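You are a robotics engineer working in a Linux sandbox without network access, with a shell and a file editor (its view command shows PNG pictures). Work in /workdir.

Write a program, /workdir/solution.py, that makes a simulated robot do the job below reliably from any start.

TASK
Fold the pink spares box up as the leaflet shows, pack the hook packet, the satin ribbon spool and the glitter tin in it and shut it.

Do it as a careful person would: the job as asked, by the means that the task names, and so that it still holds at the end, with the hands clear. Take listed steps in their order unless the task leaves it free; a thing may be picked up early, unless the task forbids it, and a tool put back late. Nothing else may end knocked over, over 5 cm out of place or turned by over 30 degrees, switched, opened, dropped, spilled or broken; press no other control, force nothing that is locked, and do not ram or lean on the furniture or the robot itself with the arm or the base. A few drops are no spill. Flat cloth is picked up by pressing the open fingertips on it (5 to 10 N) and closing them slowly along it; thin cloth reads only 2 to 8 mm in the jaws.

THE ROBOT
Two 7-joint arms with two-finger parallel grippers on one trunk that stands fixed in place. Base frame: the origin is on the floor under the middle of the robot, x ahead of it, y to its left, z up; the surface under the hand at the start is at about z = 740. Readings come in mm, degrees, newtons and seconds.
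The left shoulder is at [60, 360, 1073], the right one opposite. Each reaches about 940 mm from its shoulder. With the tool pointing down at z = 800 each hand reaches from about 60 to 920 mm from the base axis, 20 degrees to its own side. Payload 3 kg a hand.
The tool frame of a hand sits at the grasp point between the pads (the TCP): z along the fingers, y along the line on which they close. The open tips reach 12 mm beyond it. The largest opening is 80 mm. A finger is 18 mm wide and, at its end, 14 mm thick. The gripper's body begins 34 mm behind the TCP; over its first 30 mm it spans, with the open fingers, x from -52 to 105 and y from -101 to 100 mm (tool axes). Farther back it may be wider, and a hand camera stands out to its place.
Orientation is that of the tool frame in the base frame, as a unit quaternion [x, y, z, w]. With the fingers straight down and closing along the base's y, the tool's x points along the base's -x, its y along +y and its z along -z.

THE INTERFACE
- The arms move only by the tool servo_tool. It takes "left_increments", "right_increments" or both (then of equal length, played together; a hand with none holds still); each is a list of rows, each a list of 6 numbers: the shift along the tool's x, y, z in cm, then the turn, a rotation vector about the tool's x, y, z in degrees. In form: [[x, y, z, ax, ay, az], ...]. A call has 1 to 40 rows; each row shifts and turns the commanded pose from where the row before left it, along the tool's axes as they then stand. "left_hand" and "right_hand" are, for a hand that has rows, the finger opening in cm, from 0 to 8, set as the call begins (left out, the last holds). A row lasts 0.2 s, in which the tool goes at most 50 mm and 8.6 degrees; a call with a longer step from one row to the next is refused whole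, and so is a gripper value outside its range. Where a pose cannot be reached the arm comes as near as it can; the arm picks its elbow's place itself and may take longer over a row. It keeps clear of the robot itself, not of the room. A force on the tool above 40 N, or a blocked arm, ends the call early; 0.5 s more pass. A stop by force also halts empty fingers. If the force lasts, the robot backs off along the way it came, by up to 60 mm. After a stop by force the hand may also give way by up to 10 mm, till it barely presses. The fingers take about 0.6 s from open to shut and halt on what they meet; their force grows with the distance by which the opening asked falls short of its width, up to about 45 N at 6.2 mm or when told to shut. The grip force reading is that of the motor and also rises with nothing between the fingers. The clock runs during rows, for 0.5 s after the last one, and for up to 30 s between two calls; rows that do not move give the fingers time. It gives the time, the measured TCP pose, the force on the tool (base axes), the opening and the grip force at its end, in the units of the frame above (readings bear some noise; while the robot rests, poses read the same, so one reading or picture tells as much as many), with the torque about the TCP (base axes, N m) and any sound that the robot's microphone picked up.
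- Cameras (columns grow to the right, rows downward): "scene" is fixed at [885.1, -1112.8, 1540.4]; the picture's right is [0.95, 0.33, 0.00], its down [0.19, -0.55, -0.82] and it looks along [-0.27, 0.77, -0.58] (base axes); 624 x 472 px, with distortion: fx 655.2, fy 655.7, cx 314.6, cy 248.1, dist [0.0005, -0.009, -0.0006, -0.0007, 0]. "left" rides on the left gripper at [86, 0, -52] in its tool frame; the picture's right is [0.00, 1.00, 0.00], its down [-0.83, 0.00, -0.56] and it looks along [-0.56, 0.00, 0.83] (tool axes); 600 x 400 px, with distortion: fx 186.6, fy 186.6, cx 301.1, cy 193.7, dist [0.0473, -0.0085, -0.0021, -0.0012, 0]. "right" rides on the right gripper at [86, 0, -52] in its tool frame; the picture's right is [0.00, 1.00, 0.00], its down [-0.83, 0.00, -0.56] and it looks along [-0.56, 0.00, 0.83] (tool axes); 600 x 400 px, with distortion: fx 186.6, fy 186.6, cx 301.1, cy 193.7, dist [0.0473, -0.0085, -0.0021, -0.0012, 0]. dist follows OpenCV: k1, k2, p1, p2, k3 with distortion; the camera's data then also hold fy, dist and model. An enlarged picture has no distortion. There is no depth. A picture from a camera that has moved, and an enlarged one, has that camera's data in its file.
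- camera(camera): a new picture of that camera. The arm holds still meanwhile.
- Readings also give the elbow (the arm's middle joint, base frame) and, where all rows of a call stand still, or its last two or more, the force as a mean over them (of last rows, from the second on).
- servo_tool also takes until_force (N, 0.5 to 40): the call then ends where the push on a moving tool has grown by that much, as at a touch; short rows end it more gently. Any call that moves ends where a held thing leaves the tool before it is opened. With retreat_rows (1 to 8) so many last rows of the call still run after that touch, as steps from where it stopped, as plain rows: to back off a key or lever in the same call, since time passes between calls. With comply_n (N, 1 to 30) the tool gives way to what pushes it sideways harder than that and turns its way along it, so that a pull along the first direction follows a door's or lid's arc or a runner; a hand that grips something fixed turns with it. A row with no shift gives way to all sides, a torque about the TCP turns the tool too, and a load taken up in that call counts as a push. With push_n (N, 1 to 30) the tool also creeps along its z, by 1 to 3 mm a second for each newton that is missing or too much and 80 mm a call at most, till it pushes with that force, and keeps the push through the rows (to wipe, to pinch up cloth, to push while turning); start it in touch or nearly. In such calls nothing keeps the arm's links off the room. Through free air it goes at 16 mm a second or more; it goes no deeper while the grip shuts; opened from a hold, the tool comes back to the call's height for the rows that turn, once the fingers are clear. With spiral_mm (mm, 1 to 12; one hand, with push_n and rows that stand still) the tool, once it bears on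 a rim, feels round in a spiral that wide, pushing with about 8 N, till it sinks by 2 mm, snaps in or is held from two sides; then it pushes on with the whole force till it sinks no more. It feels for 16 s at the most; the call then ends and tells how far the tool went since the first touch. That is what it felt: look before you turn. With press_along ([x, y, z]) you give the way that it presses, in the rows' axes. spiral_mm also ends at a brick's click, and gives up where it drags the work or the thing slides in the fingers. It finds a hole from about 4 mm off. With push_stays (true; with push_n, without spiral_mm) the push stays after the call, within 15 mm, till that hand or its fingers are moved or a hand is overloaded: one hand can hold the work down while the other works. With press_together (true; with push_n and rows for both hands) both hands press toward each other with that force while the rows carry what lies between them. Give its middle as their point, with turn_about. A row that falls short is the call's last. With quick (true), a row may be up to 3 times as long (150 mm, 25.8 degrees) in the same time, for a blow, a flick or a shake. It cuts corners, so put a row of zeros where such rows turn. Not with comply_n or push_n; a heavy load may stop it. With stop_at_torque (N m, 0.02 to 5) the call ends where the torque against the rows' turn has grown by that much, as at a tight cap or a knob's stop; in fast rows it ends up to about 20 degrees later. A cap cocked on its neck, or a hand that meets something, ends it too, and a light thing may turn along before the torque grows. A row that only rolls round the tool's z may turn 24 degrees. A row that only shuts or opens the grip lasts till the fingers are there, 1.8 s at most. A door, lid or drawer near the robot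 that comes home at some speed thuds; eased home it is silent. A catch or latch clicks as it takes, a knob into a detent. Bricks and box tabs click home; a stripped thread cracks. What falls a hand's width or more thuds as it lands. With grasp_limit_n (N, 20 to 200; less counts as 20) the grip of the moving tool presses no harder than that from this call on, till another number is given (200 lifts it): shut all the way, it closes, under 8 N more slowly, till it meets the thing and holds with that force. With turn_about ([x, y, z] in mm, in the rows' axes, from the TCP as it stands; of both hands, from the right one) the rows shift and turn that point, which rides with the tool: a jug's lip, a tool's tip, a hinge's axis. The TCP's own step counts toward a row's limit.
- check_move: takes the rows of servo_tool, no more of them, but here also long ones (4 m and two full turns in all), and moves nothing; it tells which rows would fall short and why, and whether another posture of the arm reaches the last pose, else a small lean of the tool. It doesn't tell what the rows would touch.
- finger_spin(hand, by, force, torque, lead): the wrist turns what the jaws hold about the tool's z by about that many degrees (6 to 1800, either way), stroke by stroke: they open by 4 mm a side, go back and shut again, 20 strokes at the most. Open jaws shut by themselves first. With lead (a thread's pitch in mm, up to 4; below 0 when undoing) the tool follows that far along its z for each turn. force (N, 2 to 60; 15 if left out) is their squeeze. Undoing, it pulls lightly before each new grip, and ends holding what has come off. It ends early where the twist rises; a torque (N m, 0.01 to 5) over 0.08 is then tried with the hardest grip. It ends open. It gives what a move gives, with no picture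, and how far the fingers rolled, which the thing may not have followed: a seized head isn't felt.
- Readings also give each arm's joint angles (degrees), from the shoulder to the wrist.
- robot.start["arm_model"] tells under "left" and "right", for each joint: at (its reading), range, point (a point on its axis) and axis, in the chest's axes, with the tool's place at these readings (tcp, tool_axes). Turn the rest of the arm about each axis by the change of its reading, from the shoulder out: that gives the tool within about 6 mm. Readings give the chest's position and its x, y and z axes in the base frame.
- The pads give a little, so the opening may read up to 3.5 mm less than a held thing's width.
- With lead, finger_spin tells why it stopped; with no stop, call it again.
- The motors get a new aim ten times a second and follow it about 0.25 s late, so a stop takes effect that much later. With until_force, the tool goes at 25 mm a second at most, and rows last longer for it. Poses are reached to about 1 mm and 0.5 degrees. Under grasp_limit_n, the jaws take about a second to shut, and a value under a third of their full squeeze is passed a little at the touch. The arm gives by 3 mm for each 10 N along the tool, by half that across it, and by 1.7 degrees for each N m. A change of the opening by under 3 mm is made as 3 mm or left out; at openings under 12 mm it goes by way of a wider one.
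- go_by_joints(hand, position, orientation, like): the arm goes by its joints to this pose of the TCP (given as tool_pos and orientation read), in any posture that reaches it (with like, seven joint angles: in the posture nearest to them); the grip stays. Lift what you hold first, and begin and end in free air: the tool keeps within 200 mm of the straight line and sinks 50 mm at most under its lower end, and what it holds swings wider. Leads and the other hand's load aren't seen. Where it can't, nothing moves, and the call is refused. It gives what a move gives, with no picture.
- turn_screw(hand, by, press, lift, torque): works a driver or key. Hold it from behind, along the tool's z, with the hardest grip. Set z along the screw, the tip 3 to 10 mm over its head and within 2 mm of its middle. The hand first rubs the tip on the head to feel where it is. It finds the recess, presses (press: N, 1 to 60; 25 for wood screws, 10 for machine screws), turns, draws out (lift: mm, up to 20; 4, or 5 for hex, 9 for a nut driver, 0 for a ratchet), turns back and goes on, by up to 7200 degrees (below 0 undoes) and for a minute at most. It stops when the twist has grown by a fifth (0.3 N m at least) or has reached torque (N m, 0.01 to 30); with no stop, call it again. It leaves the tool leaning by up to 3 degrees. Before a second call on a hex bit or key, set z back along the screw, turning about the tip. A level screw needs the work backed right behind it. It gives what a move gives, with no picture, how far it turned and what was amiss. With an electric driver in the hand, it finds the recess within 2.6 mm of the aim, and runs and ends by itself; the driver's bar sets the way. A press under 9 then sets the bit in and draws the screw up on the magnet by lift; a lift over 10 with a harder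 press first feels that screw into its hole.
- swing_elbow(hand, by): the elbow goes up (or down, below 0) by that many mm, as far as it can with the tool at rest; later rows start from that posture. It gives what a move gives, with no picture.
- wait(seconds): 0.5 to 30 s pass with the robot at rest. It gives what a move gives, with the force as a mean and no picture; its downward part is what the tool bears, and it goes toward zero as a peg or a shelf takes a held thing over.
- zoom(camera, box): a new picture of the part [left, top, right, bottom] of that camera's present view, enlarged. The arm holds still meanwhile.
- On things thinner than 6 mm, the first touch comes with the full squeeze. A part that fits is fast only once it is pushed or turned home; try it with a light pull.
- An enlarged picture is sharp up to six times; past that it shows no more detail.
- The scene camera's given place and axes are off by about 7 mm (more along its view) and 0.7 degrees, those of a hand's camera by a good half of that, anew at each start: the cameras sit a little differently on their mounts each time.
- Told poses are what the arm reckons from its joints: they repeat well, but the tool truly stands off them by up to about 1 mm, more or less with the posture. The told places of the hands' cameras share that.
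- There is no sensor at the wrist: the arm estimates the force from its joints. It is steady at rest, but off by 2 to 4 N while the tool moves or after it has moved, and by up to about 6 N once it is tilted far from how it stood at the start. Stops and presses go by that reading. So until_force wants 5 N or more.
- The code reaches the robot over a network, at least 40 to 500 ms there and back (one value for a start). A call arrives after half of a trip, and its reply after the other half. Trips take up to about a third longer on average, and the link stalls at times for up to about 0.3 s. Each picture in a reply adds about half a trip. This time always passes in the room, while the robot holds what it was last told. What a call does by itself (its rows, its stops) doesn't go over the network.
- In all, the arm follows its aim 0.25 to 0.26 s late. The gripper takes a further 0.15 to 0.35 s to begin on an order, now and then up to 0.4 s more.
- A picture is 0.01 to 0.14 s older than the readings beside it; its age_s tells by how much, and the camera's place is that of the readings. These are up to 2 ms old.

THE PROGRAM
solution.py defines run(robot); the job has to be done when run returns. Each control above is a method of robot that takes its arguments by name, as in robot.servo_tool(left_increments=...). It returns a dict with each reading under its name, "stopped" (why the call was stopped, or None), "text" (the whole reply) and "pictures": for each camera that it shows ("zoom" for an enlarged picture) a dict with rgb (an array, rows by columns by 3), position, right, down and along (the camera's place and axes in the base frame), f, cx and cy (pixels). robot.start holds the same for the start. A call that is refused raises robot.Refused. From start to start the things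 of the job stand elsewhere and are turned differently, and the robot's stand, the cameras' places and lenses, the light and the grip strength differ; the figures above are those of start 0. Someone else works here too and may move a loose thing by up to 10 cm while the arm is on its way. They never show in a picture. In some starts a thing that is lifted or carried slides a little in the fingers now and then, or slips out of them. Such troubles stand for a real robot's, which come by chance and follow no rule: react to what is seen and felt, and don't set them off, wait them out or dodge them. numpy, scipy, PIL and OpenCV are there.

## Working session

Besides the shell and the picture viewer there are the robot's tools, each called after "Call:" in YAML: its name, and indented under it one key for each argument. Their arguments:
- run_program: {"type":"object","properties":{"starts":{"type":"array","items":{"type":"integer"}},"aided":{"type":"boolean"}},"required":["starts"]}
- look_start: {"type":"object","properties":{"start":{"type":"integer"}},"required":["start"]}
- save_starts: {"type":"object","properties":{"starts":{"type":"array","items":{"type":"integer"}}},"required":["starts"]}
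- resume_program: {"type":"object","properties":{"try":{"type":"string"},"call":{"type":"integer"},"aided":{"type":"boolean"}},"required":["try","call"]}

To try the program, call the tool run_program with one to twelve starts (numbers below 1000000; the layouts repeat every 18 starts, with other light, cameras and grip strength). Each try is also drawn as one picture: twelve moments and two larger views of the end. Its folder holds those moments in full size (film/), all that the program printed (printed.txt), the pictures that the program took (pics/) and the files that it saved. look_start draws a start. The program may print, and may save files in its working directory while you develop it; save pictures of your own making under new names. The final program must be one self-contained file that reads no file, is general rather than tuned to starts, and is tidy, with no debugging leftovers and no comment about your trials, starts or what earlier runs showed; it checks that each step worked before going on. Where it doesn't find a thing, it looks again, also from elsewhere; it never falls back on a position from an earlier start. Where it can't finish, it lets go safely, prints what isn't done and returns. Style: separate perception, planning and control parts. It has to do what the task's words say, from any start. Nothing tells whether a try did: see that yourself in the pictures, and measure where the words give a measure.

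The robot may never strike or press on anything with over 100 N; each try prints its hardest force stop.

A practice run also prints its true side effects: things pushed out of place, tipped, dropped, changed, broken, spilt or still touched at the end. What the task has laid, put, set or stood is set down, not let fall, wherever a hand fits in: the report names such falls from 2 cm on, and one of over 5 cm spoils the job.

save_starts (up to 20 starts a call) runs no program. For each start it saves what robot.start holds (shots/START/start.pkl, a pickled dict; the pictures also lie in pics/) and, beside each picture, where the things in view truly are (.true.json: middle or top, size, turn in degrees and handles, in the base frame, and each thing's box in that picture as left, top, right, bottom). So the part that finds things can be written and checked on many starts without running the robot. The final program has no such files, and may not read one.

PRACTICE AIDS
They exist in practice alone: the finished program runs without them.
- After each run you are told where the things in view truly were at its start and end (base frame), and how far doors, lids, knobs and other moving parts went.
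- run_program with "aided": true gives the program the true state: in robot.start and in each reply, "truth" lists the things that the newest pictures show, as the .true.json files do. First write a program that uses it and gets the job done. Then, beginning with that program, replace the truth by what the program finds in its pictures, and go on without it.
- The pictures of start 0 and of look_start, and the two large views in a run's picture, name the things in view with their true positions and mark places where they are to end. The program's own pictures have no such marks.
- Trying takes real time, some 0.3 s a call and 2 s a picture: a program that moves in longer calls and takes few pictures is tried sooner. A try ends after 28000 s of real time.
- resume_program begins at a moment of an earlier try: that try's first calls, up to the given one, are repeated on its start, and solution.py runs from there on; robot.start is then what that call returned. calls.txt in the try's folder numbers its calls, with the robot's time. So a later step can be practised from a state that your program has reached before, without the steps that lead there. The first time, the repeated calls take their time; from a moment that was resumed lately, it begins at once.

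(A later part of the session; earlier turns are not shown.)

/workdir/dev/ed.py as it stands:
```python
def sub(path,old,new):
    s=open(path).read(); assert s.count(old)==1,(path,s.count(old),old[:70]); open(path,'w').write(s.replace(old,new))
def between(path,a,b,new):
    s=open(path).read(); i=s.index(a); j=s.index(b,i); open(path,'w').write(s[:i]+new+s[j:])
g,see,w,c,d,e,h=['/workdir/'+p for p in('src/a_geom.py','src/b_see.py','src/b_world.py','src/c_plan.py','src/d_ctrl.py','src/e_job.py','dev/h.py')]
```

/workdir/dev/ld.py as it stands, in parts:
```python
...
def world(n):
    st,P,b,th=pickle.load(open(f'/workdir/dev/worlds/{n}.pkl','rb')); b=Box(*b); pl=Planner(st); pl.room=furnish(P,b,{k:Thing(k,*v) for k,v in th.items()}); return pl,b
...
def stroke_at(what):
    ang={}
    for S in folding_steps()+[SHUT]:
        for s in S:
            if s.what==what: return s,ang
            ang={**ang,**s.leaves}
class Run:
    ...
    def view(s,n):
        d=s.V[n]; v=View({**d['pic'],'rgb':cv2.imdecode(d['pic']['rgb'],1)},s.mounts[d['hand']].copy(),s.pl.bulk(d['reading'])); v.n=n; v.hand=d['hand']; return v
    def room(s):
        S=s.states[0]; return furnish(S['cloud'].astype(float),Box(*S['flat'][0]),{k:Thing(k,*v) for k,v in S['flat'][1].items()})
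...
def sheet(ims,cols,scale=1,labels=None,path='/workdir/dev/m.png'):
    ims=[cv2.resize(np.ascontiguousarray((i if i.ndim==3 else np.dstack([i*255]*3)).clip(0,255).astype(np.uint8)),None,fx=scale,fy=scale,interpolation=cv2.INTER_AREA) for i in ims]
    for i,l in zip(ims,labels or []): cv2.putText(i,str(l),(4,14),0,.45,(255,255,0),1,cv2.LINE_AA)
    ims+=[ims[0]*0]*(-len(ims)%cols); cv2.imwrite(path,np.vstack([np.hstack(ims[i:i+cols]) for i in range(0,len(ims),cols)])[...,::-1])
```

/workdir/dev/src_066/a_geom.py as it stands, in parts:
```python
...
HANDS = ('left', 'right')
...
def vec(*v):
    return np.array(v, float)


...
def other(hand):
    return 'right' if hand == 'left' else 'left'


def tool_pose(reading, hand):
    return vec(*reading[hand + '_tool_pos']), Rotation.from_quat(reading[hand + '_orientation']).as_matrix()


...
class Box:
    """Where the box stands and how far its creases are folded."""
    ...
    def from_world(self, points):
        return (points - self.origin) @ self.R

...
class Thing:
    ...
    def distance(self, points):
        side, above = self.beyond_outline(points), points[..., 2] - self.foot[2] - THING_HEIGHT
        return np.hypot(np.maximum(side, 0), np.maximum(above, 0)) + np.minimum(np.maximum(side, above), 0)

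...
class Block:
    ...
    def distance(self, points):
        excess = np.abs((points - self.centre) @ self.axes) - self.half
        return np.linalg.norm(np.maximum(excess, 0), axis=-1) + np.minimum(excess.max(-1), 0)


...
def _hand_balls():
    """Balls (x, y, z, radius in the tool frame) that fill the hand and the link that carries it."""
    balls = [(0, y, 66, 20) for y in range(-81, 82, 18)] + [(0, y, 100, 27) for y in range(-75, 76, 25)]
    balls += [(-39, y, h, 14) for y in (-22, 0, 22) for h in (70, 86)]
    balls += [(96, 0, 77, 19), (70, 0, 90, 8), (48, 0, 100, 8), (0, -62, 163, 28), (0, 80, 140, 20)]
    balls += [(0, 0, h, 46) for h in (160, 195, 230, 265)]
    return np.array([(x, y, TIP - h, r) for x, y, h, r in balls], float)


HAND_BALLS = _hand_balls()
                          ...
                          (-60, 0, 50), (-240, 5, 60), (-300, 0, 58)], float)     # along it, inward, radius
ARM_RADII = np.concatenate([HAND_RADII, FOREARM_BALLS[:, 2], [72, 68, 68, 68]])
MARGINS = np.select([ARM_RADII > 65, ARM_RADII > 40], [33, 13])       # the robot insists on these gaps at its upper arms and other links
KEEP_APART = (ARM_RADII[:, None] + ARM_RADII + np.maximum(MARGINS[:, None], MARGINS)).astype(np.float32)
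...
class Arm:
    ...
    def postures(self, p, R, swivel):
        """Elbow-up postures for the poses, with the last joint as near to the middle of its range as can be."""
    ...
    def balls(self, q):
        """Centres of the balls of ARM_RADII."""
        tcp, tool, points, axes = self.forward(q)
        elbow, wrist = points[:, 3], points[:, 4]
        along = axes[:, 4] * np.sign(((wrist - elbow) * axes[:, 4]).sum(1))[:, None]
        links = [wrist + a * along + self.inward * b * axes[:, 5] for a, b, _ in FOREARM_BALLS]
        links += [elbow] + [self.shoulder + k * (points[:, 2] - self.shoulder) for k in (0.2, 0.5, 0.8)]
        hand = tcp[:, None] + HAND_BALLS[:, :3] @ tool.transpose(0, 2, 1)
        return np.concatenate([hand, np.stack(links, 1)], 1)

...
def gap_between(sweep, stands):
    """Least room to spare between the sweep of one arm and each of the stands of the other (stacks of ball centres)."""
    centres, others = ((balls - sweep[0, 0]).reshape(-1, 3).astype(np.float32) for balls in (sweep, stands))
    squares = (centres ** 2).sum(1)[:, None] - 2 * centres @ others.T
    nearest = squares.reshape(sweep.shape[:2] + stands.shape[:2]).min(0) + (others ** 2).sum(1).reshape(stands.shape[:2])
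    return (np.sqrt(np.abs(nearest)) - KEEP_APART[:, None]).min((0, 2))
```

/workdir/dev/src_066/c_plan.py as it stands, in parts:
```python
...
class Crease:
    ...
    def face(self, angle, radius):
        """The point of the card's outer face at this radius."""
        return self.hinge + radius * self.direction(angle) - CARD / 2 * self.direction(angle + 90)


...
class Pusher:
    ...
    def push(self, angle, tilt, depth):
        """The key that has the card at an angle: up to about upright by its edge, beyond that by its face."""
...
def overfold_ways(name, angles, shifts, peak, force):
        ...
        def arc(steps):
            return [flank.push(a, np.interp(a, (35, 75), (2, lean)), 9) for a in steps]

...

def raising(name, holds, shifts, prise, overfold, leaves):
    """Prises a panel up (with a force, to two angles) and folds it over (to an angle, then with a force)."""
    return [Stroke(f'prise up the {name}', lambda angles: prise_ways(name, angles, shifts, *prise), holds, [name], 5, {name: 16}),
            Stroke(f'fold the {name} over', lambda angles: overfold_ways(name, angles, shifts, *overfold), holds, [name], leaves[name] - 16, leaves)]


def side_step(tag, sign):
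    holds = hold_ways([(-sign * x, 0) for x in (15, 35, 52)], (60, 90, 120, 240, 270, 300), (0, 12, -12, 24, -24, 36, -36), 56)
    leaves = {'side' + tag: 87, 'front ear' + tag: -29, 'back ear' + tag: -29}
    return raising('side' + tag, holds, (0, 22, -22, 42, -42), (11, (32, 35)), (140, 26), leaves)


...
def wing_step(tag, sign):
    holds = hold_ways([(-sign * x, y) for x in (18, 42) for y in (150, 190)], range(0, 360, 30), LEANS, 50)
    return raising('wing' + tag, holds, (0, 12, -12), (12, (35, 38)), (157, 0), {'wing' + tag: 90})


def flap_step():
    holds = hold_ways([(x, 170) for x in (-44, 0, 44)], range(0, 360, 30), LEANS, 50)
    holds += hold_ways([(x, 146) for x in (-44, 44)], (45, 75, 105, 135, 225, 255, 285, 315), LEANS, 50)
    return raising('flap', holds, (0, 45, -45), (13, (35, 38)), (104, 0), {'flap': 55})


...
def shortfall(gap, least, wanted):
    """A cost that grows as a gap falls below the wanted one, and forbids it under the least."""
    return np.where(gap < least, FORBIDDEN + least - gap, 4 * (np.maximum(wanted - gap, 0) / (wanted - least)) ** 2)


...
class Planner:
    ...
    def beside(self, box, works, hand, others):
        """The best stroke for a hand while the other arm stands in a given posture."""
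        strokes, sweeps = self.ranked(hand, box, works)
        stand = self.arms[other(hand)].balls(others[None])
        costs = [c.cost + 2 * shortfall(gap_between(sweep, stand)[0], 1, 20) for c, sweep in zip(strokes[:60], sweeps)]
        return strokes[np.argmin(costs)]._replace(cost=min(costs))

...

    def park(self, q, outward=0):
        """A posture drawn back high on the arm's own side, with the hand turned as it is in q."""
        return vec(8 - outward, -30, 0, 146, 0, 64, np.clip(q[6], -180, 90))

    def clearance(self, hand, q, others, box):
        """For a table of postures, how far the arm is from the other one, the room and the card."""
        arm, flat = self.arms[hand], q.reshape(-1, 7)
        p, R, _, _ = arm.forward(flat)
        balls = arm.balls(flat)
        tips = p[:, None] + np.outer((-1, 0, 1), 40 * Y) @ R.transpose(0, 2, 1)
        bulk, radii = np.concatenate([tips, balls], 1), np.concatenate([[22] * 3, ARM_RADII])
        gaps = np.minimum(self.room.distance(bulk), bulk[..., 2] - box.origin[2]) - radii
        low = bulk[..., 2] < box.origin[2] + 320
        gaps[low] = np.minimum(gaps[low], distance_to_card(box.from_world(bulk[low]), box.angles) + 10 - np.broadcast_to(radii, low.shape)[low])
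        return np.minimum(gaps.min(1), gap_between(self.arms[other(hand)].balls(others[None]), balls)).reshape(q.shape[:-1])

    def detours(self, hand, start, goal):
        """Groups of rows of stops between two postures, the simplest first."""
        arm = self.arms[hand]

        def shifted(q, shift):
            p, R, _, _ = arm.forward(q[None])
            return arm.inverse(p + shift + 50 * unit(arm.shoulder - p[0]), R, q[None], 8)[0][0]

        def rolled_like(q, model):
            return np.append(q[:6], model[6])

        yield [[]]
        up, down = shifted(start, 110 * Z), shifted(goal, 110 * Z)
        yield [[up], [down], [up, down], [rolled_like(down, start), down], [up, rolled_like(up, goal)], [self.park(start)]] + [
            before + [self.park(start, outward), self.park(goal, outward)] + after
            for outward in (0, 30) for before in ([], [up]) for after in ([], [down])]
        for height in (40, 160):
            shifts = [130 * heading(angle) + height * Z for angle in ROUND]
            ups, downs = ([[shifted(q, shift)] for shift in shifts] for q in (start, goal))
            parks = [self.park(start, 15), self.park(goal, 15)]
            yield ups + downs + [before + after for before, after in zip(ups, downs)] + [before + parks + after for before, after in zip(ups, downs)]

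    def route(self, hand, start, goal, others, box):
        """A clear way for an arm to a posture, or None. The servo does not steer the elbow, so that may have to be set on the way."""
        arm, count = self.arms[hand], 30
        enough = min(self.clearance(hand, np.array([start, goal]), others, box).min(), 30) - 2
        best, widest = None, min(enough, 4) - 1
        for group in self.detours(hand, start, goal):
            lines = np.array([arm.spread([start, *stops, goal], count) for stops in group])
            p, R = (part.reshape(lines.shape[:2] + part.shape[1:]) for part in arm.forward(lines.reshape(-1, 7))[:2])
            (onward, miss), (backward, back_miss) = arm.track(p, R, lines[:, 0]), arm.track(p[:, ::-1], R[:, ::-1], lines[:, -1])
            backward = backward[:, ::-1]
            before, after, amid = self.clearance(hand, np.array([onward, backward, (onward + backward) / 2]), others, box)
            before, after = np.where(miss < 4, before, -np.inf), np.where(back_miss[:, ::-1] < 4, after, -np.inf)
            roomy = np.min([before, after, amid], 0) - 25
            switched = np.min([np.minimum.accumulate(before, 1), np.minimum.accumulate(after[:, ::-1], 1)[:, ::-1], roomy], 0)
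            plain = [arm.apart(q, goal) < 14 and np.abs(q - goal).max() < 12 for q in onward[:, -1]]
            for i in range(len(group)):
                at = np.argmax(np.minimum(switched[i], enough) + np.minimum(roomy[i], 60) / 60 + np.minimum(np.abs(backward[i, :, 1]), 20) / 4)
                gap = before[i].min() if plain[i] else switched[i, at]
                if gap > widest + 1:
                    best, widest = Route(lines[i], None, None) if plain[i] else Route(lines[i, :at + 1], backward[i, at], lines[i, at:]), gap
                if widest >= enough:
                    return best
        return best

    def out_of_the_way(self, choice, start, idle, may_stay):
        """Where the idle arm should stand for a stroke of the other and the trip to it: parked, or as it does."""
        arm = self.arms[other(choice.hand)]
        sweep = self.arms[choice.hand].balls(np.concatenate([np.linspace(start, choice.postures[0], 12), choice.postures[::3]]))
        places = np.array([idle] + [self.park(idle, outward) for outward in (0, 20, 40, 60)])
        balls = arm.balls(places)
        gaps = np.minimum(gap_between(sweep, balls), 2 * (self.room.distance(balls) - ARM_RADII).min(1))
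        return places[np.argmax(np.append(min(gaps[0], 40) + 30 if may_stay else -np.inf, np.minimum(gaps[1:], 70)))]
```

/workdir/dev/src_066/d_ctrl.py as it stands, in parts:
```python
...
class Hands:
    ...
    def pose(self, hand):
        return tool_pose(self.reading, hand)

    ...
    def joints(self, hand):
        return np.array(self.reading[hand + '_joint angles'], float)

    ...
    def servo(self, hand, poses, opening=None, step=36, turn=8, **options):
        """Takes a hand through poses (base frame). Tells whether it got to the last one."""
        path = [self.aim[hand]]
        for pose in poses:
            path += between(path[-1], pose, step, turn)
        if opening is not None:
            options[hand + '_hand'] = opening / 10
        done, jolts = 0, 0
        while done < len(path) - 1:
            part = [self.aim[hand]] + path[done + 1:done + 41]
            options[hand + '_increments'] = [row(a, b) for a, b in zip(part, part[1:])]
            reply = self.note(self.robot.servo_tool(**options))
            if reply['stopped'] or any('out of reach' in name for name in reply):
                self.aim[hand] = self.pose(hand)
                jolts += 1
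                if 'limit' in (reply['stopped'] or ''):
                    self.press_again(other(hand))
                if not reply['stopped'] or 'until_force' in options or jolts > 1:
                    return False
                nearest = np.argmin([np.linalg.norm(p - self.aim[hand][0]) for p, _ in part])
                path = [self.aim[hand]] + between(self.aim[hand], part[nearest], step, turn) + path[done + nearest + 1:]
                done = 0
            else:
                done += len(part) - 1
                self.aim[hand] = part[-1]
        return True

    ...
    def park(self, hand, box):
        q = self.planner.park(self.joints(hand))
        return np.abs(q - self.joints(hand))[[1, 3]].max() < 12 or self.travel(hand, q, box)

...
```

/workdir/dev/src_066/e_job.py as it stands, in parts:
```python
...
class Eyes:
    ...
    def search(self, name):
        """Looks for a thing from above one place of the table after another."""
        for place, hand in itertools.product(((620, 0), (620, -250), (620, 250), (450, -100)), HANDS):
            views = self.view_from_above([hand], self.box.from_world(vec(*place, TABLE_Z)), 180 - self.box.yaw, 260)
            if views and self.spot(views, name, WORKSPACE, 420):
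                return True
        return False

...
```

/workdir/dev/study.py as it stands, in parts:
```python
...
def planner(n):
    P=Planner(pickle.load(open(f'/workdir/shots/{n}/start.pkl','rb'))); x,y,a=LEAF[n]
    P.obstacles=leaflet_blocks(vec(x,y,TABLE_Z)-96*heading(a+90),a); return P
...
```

```bash
cd /workdir && cat > dev/st2.py <<'EOF'
import re,glob,sys
for f in sorted(glob.glob(f'/workdir/runs/{sys.argv[1]}*/calls.log')):
    L=open(f).read().split('\n')
    for i,l in enumerate(L):
        if 'ROLL THE' in l:
            seg=[]
            for m in L[i+1:]:
                seg.append(m)
                if m.startswith('#') and ('  ok' in m or 'FAILED' in m): break
            c=[m for m in seg if not m.startswith('#')]
            j=[k for k,m in enumerate(c) if m.split()[2]=='wa']
            if not j: continue
            def g(m,k): 
                a=re.search(' '+re.escape(k)+r'=(-?\d+)',m); return a.group(1) if a else '?'
            pos=lambda m:[x.split() for x in re.findall(r'\[([^\]]*)\]',m)[:2]]
            c=c[j[0]:]
            print(f[14:25],c[0].split()[3],'x',pos(c[0])[0][0],'fe',g(c[0],'fe+'),g(c[0],'fe-'),*[f"{g(m,'top')}/{g(m,'inner')}({pos(m)[0][1]},{pos(m)[0][2]};{pos(m)[1][2]})" for m in c[:8]],'n',len(c),'click' if any('click' in m for m in c) else '<<<<')
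EOF
python3 dev/st2.py '06[56]'
```

```text
065_start1/ r x -48 fe 90 90 3/96(-57,60;4) 4/115(-59,53;6) 12/129(-61,48;2) 7/131(-60,45;3) 23/128(-61,41;9) 43/124(-63,33;11) 53/122(-65,31;4) 56/121(-65,29;12) n 13 click
065_start11 r x -25 fe 89 89 4/102(-58,59;3) 5/116(-59,53;4) 8/132(-60,48;2) 8/135(-60,45;5) 22/132(-60,40;9) 44/125(-61,30;6) 52/123(-63,29;3) 56/121(-63,26;10) n 13 click
065_start15 r x 1 fe 89 89 4/101(-58,59;2) 6/118(-60,52;4) 7/134(-60,45;3) 18/137(-60,40;10) 37/130(-60,31;8) 50/125(-63,30;6) 58/121(-64,29;13) 58/120(-64,23;16) n 12 click
065_start16 r x -25 fe 89 89 3/102(-59,59;1) 5/118(-59,52;2) 6/132(-60,46;2) 7/133(-60,44;1) 18/137(-61,39;8) 45/126(-62,30;0) 45/126(-62,30;5) 50/124(-63,30;3) n 14 click
065_start17 r x -25 fe 90 90 3/98(-58,59;2) 5/117(-60,52;3) 8/132(-61,45;2) 24/130(-62,41;9) 43/125(-63,34;10) 56/122(-66,32;7) 58/121(-66,28;12) 59/120(-66,23;12) n 14 click
065_start2/ r x 51 fe 89 89 4/99(104,15;28) 4/118(-59,52;1) 10/130(-60,46;4) 23/128(-60,44;14) 40/124(-61,37;18) 55/121(-63,33;14) 57/121(-63,29;18) 58/121(-64,23;16) n 16 click
065_start4/ r x -25 fe 89 89 3/100(-58,59;2) 5/117(-60,53;5) 11/131(-61,48;8) 27/128(-61,41;12) 52/121(-63,32;3) 43/124(-61,28;1) 54/122(-63,28;3) 57/121(-64,27;14) n 14 click
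065_start7/ r x -48 fe 89 89 4/100(-58,59;1) 6/117(-59,52;2) 8/133(-59,45;3) 23/131(-59,40;5) 42/126(-60,32;6) 50/123(-62,30;2) 55/122(-63,27;8) 57/121(-63,23;11) n 12 click
066_start0/ r x -24 fe 89 89 3/99(-57,59;1) 6/117(-59,52;3) 10/129(-60,46;4) 24/128(-60,42;14) 46/123(-61,32;8) 57/122(-64,31;5) 59/121(-64,31;20) 60/120(-64,31;30) n 20 <<<<
066_start0/ r x -24 fe 89 89 35/81(-58,58;0) 38/89(-58,51;-0) 44/103(-60,44;2) 48/117(-61,37;-0) 52/121(-61,28;-0) 58/121(-62,28;-1) 60/120(-62,28;11) 60/119(-62,23;16) n 13 click
066_start10 r x -24 fe 90 90 3/99(-58,59;0) 5/118(-60,51;-1) 8/132(-60,46;2) 9/132(-60,46;0) 27/129(-62,42;10) 52/123(-64,34;-2) 46/123(-62,31;4) 55/122(-64,31;3) n 15 click
066_start12 r x -48 fe 89 89 4/102(-59,59;2) 5/122(-60,52;0) 7/133(-60,46;2) 7/137(-62,44;2) 21/136(-62,41;12) 41/128(-62,30;7) 55/122(-64,28;1) 59/121(-64,28;15) n 13 click
066_start3/ r x -25 fe 89 89 4/103(-60,59;2) 5/119(-60,52;2) 7/134(-60,45;3) 19/136(-61,40;9) 41/128(-61,31;8) 51/125(-63,29;4) 56/122(-64,27;13) 59/121(-64,23;16) n 13 click
066_start5/ r x -47 fe 89 89 4/102(-59,59;2) 6/121(-61,51;1) 8/136(-60,45;4) 22/134(-61,40;8) 44/126(-63,35;2) 47/125(-63,34;10) 55/122(-64,32;7) 58/121(-65,29;11) n 14 click
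066_start6/ r x -24 fe 89 89 4/101(-58,59;2) 5/117(-60,52;3) 7/133(-60,46;4) 24/131(-61,41;12) 43/126(-62,34;15) 55/122(-64,31;7) 58/121(-64,29;13) 59/120(-65,23;14) n 13 click
066_start8/ r x -24 fe 89 89 4/101(-58,59;1) 6/118(-59,52;1) 7/132(-59,47;2) 10/134(-61,45;4) 30/130(-61,39;8) 45/125(-61,29;5) 54/123(-63,28;1) 59/120(-63,26;11) n 13 click
066_start9/ r x -25 fe 89 89 4/104(-59,59;2) 5/118(-59,53;6) 7/134(-59,46;2) 20/135(-60,41;8) 46/126(-62,35;-1) 46/125(-61,29;2) 54/123(-63,29;1) 57/121(-63,27;10) n 13 click
```

```bash
cd /workdir/dev && cat > m3.py <<'EOF'
from ld import *
R=Run('066_start6'); pl=R.pl; pl.room=R.room()
t=[t for t in R.tracks if 414 in t['views']][0]; b=Box(*t['est']); d=R.V[414]['reading']
qh=np.array(d['left_joint angles']); print(qh,d['right_joint angles'])
s,_=stroke_at('fold the wing- over')
w=pl.beside(b,s.ways(b.angles),'right',qh); print(w.cost,w.postures[0],w.legs[1].keys[-1].p,w.legs[1].keys[-1].R)
for hand in HANDS: p,Rr=tool_pose(d,hand); print(hand,b.from_world(p),(b.R.T@Rr).round(2))
A,B=pl.arms['right'].balls(w.postures),pl.arms['left'].balls(qh[None])[0]
G=(np.linalg.norm(A[:,:,None]-B,axis=-1)-KEEP_APART)
for f in np.argsort(G.min(0).ravel())[:6]:
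    i,j=np.unravel_index(f,G.shape[1:]); k=G[:,i,j].argmin(); print(k,i,j,G[k,i,j].round(1),HAND_BALLS[i] if i<32 else '',HAND_BALLS[j] if j<32 else '')
ims=[R.view(n).rgb for n in(414,423,424)]
sheet(ims,3,0.8)
EOF
python3 m3.py
```

```text
[ 19.9  42.6  24.6 113.3 -33.6  31.  -72.7] [41.4, -11.7, -21.4, 167.0, -7.5, 22.8, -41.9]
3.265097749186592 [ 45.2 -13.5 -24.9 168.5 -10.7  22.8 -38.7] [-62.6 195.   26.2] [[-1.   0.   0.2]
 [ 0.   1.   0. ]
 [-0.2  0.  -1. ]]
left [ 40.7 148.6  15.1] [[ 0.9 -0.5  0. ]
 [-0.5 -0.9 -0. ]
 [ 0.   0.  -1. ]]
right [-142.8  183.2  136.9] [[-1.  0.  0.]
 [ 0.  1. -0.]
 [-0. -0. -1.]]
25 17 22 12.5 [-39.  -22.  -57.8  14. ] [-39.   22.  -73.8  14. ]
25 17 20 16.0 [-39.  -22.  -57.8  14. ] [-39.    0.  -73.8  14. ]
25 17 21 16.5 [-39.  -22.  -57.8  14. ] [-39.   22.  -57.8  14. ]
25 18 22 18.8 [-39.  -22.  -73.8  14. ] [-39.   22.  -73.8  14. ]
25 17 19 19.7 [-39.  -22.  -57.8  14. ] [-39.    0.  -57.8  14. ]
25 18 20 22.6 [-39.  -22.  -73.8  14. ] [-39.    0.  -73.8  14. ]
```

View /workdir/dev/m.png

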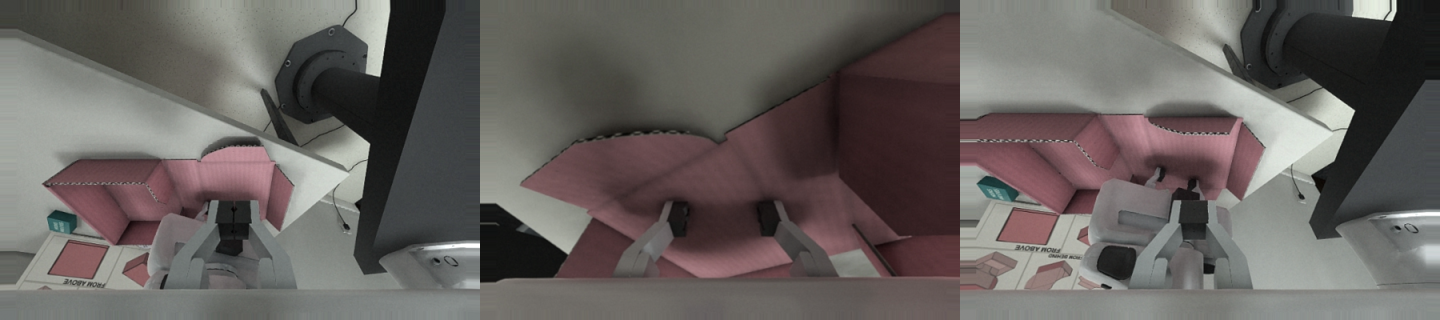

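```bash
cd /workdir/dev && cat > /tmp/e1.py <<'EOF'
from ed import *
sub(c,"""            return [flank.push(a, np.interp(a, (35, 75), (2, lean)), 9) for a in steps]""",
"""            return [flank.push(a, np.interp(a, (35, 75), (2, lean)), min(9, crease.face(a, crease.length)[2] - 3.5)) for a in steps]""")
sub(c,"def raising(name, holds, shifts, prise, overfold, leaves):","def raising(name, holds, shifts, prise, overfold, least, leaves):")
sub(c,"holds, [name], leaves[name] - 16, leaves)]","holds, [name], least, leaves)]")
sub(c,"(11, (32, 35)), (140, 26), leaves)","(13.5, (32, 35)), (140, 26), 76, leaves)")
sub(c,"(157, 0), {'wing' + tag: 90})","(157, 0), 85, {'wing' + tag: 90})")
sub(c,"(104, 0), {'flap': 55})","(104, 0), 48, {'flap': 57})")
sub(g,"balls += [(-39, y, h, 14) for y","balls += [(-39, y, h, 16) for y")
sub(g,"[72, 68, 68, 68]])","[72, 68, 68, 68, 66]])")
sub(g,"""for k in (0.2, 0.5, 0.8)]
""","""for k in (0.2, 0.5, 0.8)] + [self.shoulder + 74 * self.inward * axes[:, 1]]
""")
sub(c,"shortfall(gap_between(sweep, stand)[0], 1, 20)","shortfall(gap_between(sweep, stand)[0], 2, 20)")
sub(c,"""        arm, count = self.arms[hand], 30
""","""        arm, count = self.arms[hand], 30
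        if gap_between(arm.balls(goal[None]), self.arms[other(hand)].balls(others[None]))[0] < -2:
            return None
""")
sub(c,"""        gaps = np.minimum(gap_between(sweep, balls), 2 * (self.room.distance(balls) - ARM_RADII).min(1))
        return places[np.argmax(np.append(min(gaps[0], 40) + 30 if may_stay else -np.inf, np.minimum(gaps[1:], 70)))]""",
"""        costs = 2 * shortfall(gap_between(sweep, balls), 0, 70) + shortfall((self.room.distance(balls) - ARM_RADII).min(1), 0, 35)
        costs[0] += -1.5 if may_stay else np.inf
        return places[costs.argmin()]""")
sub(d,"""                self.aim[hand] = self.pose(hand)
                jolts += 1""","""                self.aim = {each: self.pose(each) if reply['stopped'] or each == hand else self.aim[each] for each in HANDS}
                jolts += 1""")
EOF
PYTHONPATH=. python3 /tmp/e1.py; cat s5.py; python3 - <<'EOF'
import sys; sys.path.insert(0,'/workdir/dev')
from ld import *
for n in range(18):
    pl,b=world(n); out=[]
    for h in HANDS:
        a=pl.arms[h]; out.append([(pl.room.distance(a.balls(pl.park(np.zeros(7)+q7,o)[None]))-ARM_RADII).min().round() for o,q7 in((0,0),(0,-90),(20,0),(40,0),(60,0))])
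    print(n,np.array(out).ravel())
EOF
```

```text
"""offline plan check on surveyed rooms: python3 dev/s5.py N.."""
exec(open('/workdir/dev/ld.py').read())
LOUD=int(os.environ.get('LOUD',99))
def walk(n):
    pl,b=world(n); out=[]; t=time.time()
    def step(S):
        nonlocal b
        S=list(itertools.dropwhile(lambda s:s.done(b),S))
        t0=time.time(); m=pl.better_place(b,lambda bb,lim:pl.strain(bb,S,lim))
        if m: b=b.changed(shift=m[0],turn=m[1]); out.append(f'MOVE{m[0][:2].round()}{m[1]}({m[2].cost:.0f})')
        for s in S:
            p=pl.pair(b,s.ways(b.angles),s.holds); out.append(f"{s.creases[0].replace('front ear','fe').replace('back ear','be').replace('side','s').replace('wing','w') if s is S[0] else ''}:{p.cost:.0f}{p.work.hand[0] if p.work else ''}"+(explain(pl,b,p) if p.cost>LOUD and p.work else '')); b=b.changed(s.leaves)
        if time.time()-t0>15: out.append(f'[{time.time()-t0:.0f}s]')
    for S in folding_steps(): step(S)
    packed={}; lay=0
    for k in SHAPES:
        r=pl.transfer(b,pl.room.things[k],packed,lay)
        if r.cost>22:
            m=pl.better_spot(b,pl.room.things[k],packed,lay)
            if m: out.append(f'FETCH{m[0][:2].round()}({m[1].cost:.0f})'); pl.room.things[k].foot=pl.room.things[k].foot+m[0]; r=pl.transfer(b,pl.room.things[k],packed,lay)
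        if r.grip is None: out.append(k+' NO SLOT'); continue
        c,g,pick,slots=r; lay=g.across if k==PACKET else lay; packed[k]=slots[0][1]; del pl.room.things[k]
        out.append(f'{k[:4]}:{pick.cost:.0f}+{c-pick.cost:.0f}{pick.hand[0]}/{g.across},{g.lean},s{slots[0][0]:.0f}')
    step(SHUT); print(n,*out,f'{time.time()-t:.0f}s',flush=True)
if __name__=='__main__':
    for n in sys.argv[1:]: walk(n)
0 [ 46.  37. -30. -75. -84. 460. 445. 485. 523. 604.]
1 [  37.   37.  -55. -169. -223.  446.  471.  537.  563.  572.]
2 [ 74.  65.   2. -41. -46. 475. 447. 480. 516. 605.]
3 [ 27.  18. -43. -86. -90. 445. 441. 500. 535. 571.]
4 [  20.   11.  -53.  -96. -102.  436.  421.  468.  512.  557.]
5 [ 140.  140.   47.  -67. -148.  684.  711.  769.  774.  778.]
6 [ 69.  60.  -3. -47. -52. 463. 466. 486. 518. 580.]
7 [222. 214. 150. 107. 101. 531. 497. 558. 625. 725.]
8 [   8.   -1.  -66. -110. -118.  454.  437.  495.  552.  609.]
9 [131. 122.  61.  20.  16. 514. 496. 541. 575. 666.]
10 [ 72.  63.   0. -43. -48. 475. 444. 490. 540. 619.]
11 [177. 168. 105.  61.  55. 530. 507. 546. 596. 688.]
12 [ 24.  15. -47. -89. -94. 429. 440. 493. 553. 547.]
13 [119. 110.  47.   4.  -2. 434. 414. 435. 482. 586.]
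14 [ 37.  28. -32. -73. -76. 442. 428. 459. 486. 566.]
15 [ 63.  54.  -9. -53. -60. 464. 470. 485. 520. 599.]
16 [119. 110.  47.   4.  -2. 524. 503. 519. 547. 622.]
17 [171. 162.  99.  56.  50. 534. 509. 552. 603. 704.]
```

```bash
cd /workdir/dev && export OMP_NUM_THREADS=1 OPENBLAS_NUM_THREADS=1 && cat > /tmp/e1.py <<'EOF'
from ed import *
between(c,"    def park(self, q, outward=0):","    def clearance(",'''    def park(self, hand, q, outward=0):
        """A posture drawn back high, turned outward as far as asked if the room allows, and with the hand turned as it is in q."""
        postures = np.array([vec(first, -30, 0, 146, 0, 64, np.clip(q[6], -180, 90)) for first in range(8 - outward, 30, 5)])
        gaps = (self.room.distance(self.arms[hand].balls(postures)) - ARM_RADII).min(1)
        return postures[np.minimum(gaps, 35).argmax()]

''')
s=open(c).read()
s=s.replace("self.park(start","self.park(hand, start").replace("self.park(goal","self.park(hand, goal").replace("self.park(idle, outward)","self.park(other(choice.hand), idle, outward)")
open(c,'w').write(s)
sub(c,"""        balls = arm.balls(places)
        costs = 2 * shortfall(gap_between(sweep, balls), 0, 70) + shortfall((self.room.distance(balls) - ARM_RADII).min(1), 0, 35)
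        costs[0] += -1.5 if may_stay else np.inf
""","""        costs = shortfall(gap_between(sweep, arm.balls(places)), 0, 70)
        costs[0] += -0.7 if may_stay else np.inf
""")
sub(d,"q = self.planner.park(self.joints(hand))","q = self.planner.park(hand, self.joints(hand))")
EOF
PYTHONPATH=. python3 /tmp/e1.py; grep -n "park(" ../src/*.py; (python3 s5.py 0 1 2 3 4 5 6 7 8 > /tmp/a.txt 2>&1 &  python3 s5.py 9 10 11 12 13 14 15 16 17 > /tmp/b.txt 2>&1; wait); cat /tmp/a.txt /tmp/b.txt
```

```text
../src/c_plan.py:678:    def park(self, hand, q, outward=0):
../src/c_plan.py:709:        yield [[up], [down], [up, down], [rolled_like(down, start), down], [up, rolled_like(up, goal)], [self.park(hand, start)]] + [
../src/c_plan.py:710:            before + [self.park(hand, start, outward), self.park(hand, goal, outward)] + after
../src/c_plan.py:715:            parks = [self.park(hand, start, 15), self.park(hand, goal, 15)]
../src/c_plan.py:748:        places = np.array([idle] + [self.park(other(choice.hand), idle, outward) for outward in (0, 20, 40, 60)])
../src/d_ctrl.py:101:    def park(self, hand, box):
../src/d_ctrl.py:102:        q = self.planner.park(hand, self.joints(hand))
../src/d_ctrl.py:110:            if not (self.travel(idle, aside, box) or self.park(hand, box) and self.travel(idle, aside, box)):
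../src/e_job.py:153:                self.hands.park(hand, self.box)
0 s+:3r s-:8r :5r s+:2r MOVE[28. 28.]0(0) fe+:3r fe-:0r inner:1r :1r :4r be+:2r be-:1r w+:4l w-:5r flap:3l :1l w-:2r w+:4l back:3l :1l hook:0+1r/0,0,s0 sati:0+1r/0,0,s0 glit:0+2r/0,0,s0 MOVE[28. 28.]0(0) lid:7l 34s
1 s+:2l s-:3r :0r s+:1l fe+:2l fe-:0r inner:0r :0r :3r be+:5l be-:7r w+:8l w-:4r flap:5r :4r w-:1r w+:10l back:2r :10r hook:1+2l/1,0,s0 sati:0+1l/0,0,s0 glit:0+1l/0,0,s0 MOVE[-40.   0.]0(0) lid:6r 31s
2 s+:3r s-:3l :1l s+:2r fe+:2l fe-:1l inner:1l :1l :4l be+:2r be-:1l w+:3r w-:4r flap:5r :2r w-:3r w+:5r back:1r :0r hook:0+1r/0,0,s0 sati:0+1l/0,0,s0 glit:7+0r/0,-28,s0 lid:2r 28s
3 s+:3l s-:2r :1r s+:2l fe+:1r fe-:0r inner:1r :0r :4r be+:2r be-:2r w+:4l w-:10r flap:3l :1l w-:8l w+:1l back:1l :2l hook:0+1l/0,0,s0 sati:0+1r/0,0,s0 glit:0+2r/0,0,s0 lid:4l 32s
4 s+:3l s-:3r :3r s+:1l fe+:1r fe-:0r inner:1r :0r :4r be+:2r be-:2r w+:4l w-:7r flap:3l :1l w-:3l w+:4l back:1l :4l hook:0+1r/0,0,s0 sati:0+1l/0,0,s0 glit:0+2r/0,0,s0 lid:6l 34s
5 s+:2l s-:3r :0r s+:1l fe+:1l fe-:0r inner:1l :1r :5r be+:2l be-:4r w+:6l w-:7r flap:5r :3r w-:2r w+:7l MOVE[0. 0.]20(0) back:2r :2r hook:1+0l/0,-11,s0 sati:0+1l/0,0,s0 glit:0+2l/0,0,s0 lid:3r 35s
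6 s+:3l s-:3r :1r s+:1l fe+:1r fe-:0r inner:1r :1r :4r be+:3r be-:1r w+:6l w-:7r flap:3l :3l MOVE[40.  0.]0(0) w-:4r w+:0l back:1l :2l hook:0+2r/1,0,s0 sati:0+1l/0,0,s0 glit:0+1l/0,0,s0 lid:2l 34s
7 s+:3l s-:2r :1r s+:0l fe+:2l fe-:0r inner:2r :1r :6r be+:2l be-:2r w+:3l w-:5r flap:2l :3l w-:1r w+:1l back:1l :2l hook:7+0r/0,-35,s0 sati:0+1l/0,0,s0 glit:4+0l/0,-28,s0 lid:2l 35s
8 s+:3l s-:3r :3r s+:2l fe+:1r fe-:0r inner:1r :1r :4r be+:2r be-:1r w+:4l w-:6r flap:3l :3l w-:5r w+:1l MOVE[28. 28.]0(0) back:2l :2l hook:1+0r/0,11,s0 sati:0+1r/0,0,s0 glit:0+2r/0,0,s0 MOVE[28. 28.]0(0) lid:4l 38s
9 s+:3l s-:3r :2r s+:5r fe+:1r fe-:1r inner:1r :0r :4r be+:3r be-:1r w+:3l w-:5r flap:2l :1l w-:2r w+:3l back:3l :3l hook:1+1r/0,0,s0 sati:2+0r/0,11,s0 glit:1+2l/0,0,s0 lid:4l 32s
10 s+:3l s-:3r :1r s+:0l fe+:1r fe-:0r inner:1r :1r :5r be+:3r be-:1r w+:5l w-:5r flap:3l :3l w-:4r w+:1l back:1l :2l hook:0+1r/0,0,s0 sati:0+1l/0,0,s0 glit:0+2r/0,0,s0 lid:2l 32s
11 s+:2l s-:4r :2r MOVE[28. 28.]0(0) s+:5l fe+:2r fe-:0r inner:1r :1r :4r be+:2r be-:1r w+:3l w-:5r flap:2l :1l w-:2r w+:2l back:3l :2l hook:3+0r/1,-21,s0 sati:0+1l/0,0,s0 glit:6+0r/0,-35,s0 MOVE[28. 28.]0(0) lid:3l 36s
12 s+:3l s-:3r :1r s+:1l fe+:1r fe-:0r inner:1r :2r :5r be+:3l be-:3r w+:8l w-:8r flap:6l :2l MOVE[40.  0.]0(0) w-:6r w+:2l back:2l :2l hook:0+2r/1,0,s0 sati:0+1l/0,0,s0 glit:0+1r/0,0,s0 lid:5l 31s
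13 s+:2l s-:3r :1r s+:1l fe+:1r fe-:0r inner:1r :1r :4r be+:2r be-:1r w+:4l w-:4r flap:2l :1l w-:2r w+:1l back:2l :4l hook:0+1r/0,0,s0 sati:0+1r/0,0,s0 glit:3+0r/0,-21,s0 MOVE[0. 0.]20(0) lid:7r 38s
14 s+:6l s-:4l :1l s+:9l fe+:1l fe-:1l inner:1l :1l :5l be+:3r be-:1l w+:3r w-:5r flap:3r :1r w-:4r MOVE[-28. -28.]0(0) w+:2r back:1r :0r hook:1+1r/1,11,s0 sati:0+1l/0,0,s0 glit:0+1r/0,0,s0 lid:2r 28s
15 s+:3l s-:3r :1r s+:1l fe+:1r fe-:0r inner:1r :2r :6r be+:3r be-:1r w+:7l w-:7r flap:3l :3l w-:4r w+:1l back:1l :2l hook:0+1r/0,0,s0 sati:0+1r/0,0,s0 glit:0+2l/0,0,s0 lid:4l 34s
16 s+:2l s-:3r :1r s+:2l fe+:1r fe-:0r inner:1r :1r :4r be+:2r be-:1r w+:3l w-:5r flap:2l :1l w-:2r w+:4l back:9l :3l FETCH[-66. -24.](2) hook:1+0r/0,-11,s0 sati:2+0r/0,11,s0 glit:2+1r/0,-11,s0 MOVE[ 0. 40.]0(0) lid:3l 44s
17 s+:3l s-:3r :2r s+:2l fe+:1r fe-:0r inner:0r :1r :4r be+:3r be-:1r w+:3l w-:5r flap:2l :1l w-:2r w+:3l back:1l :3l hook:4+0r/0,-28,s0 sati:0+1l/0,0,s0 glit:1+1l/0,11,s0 lid:4l 35s
```

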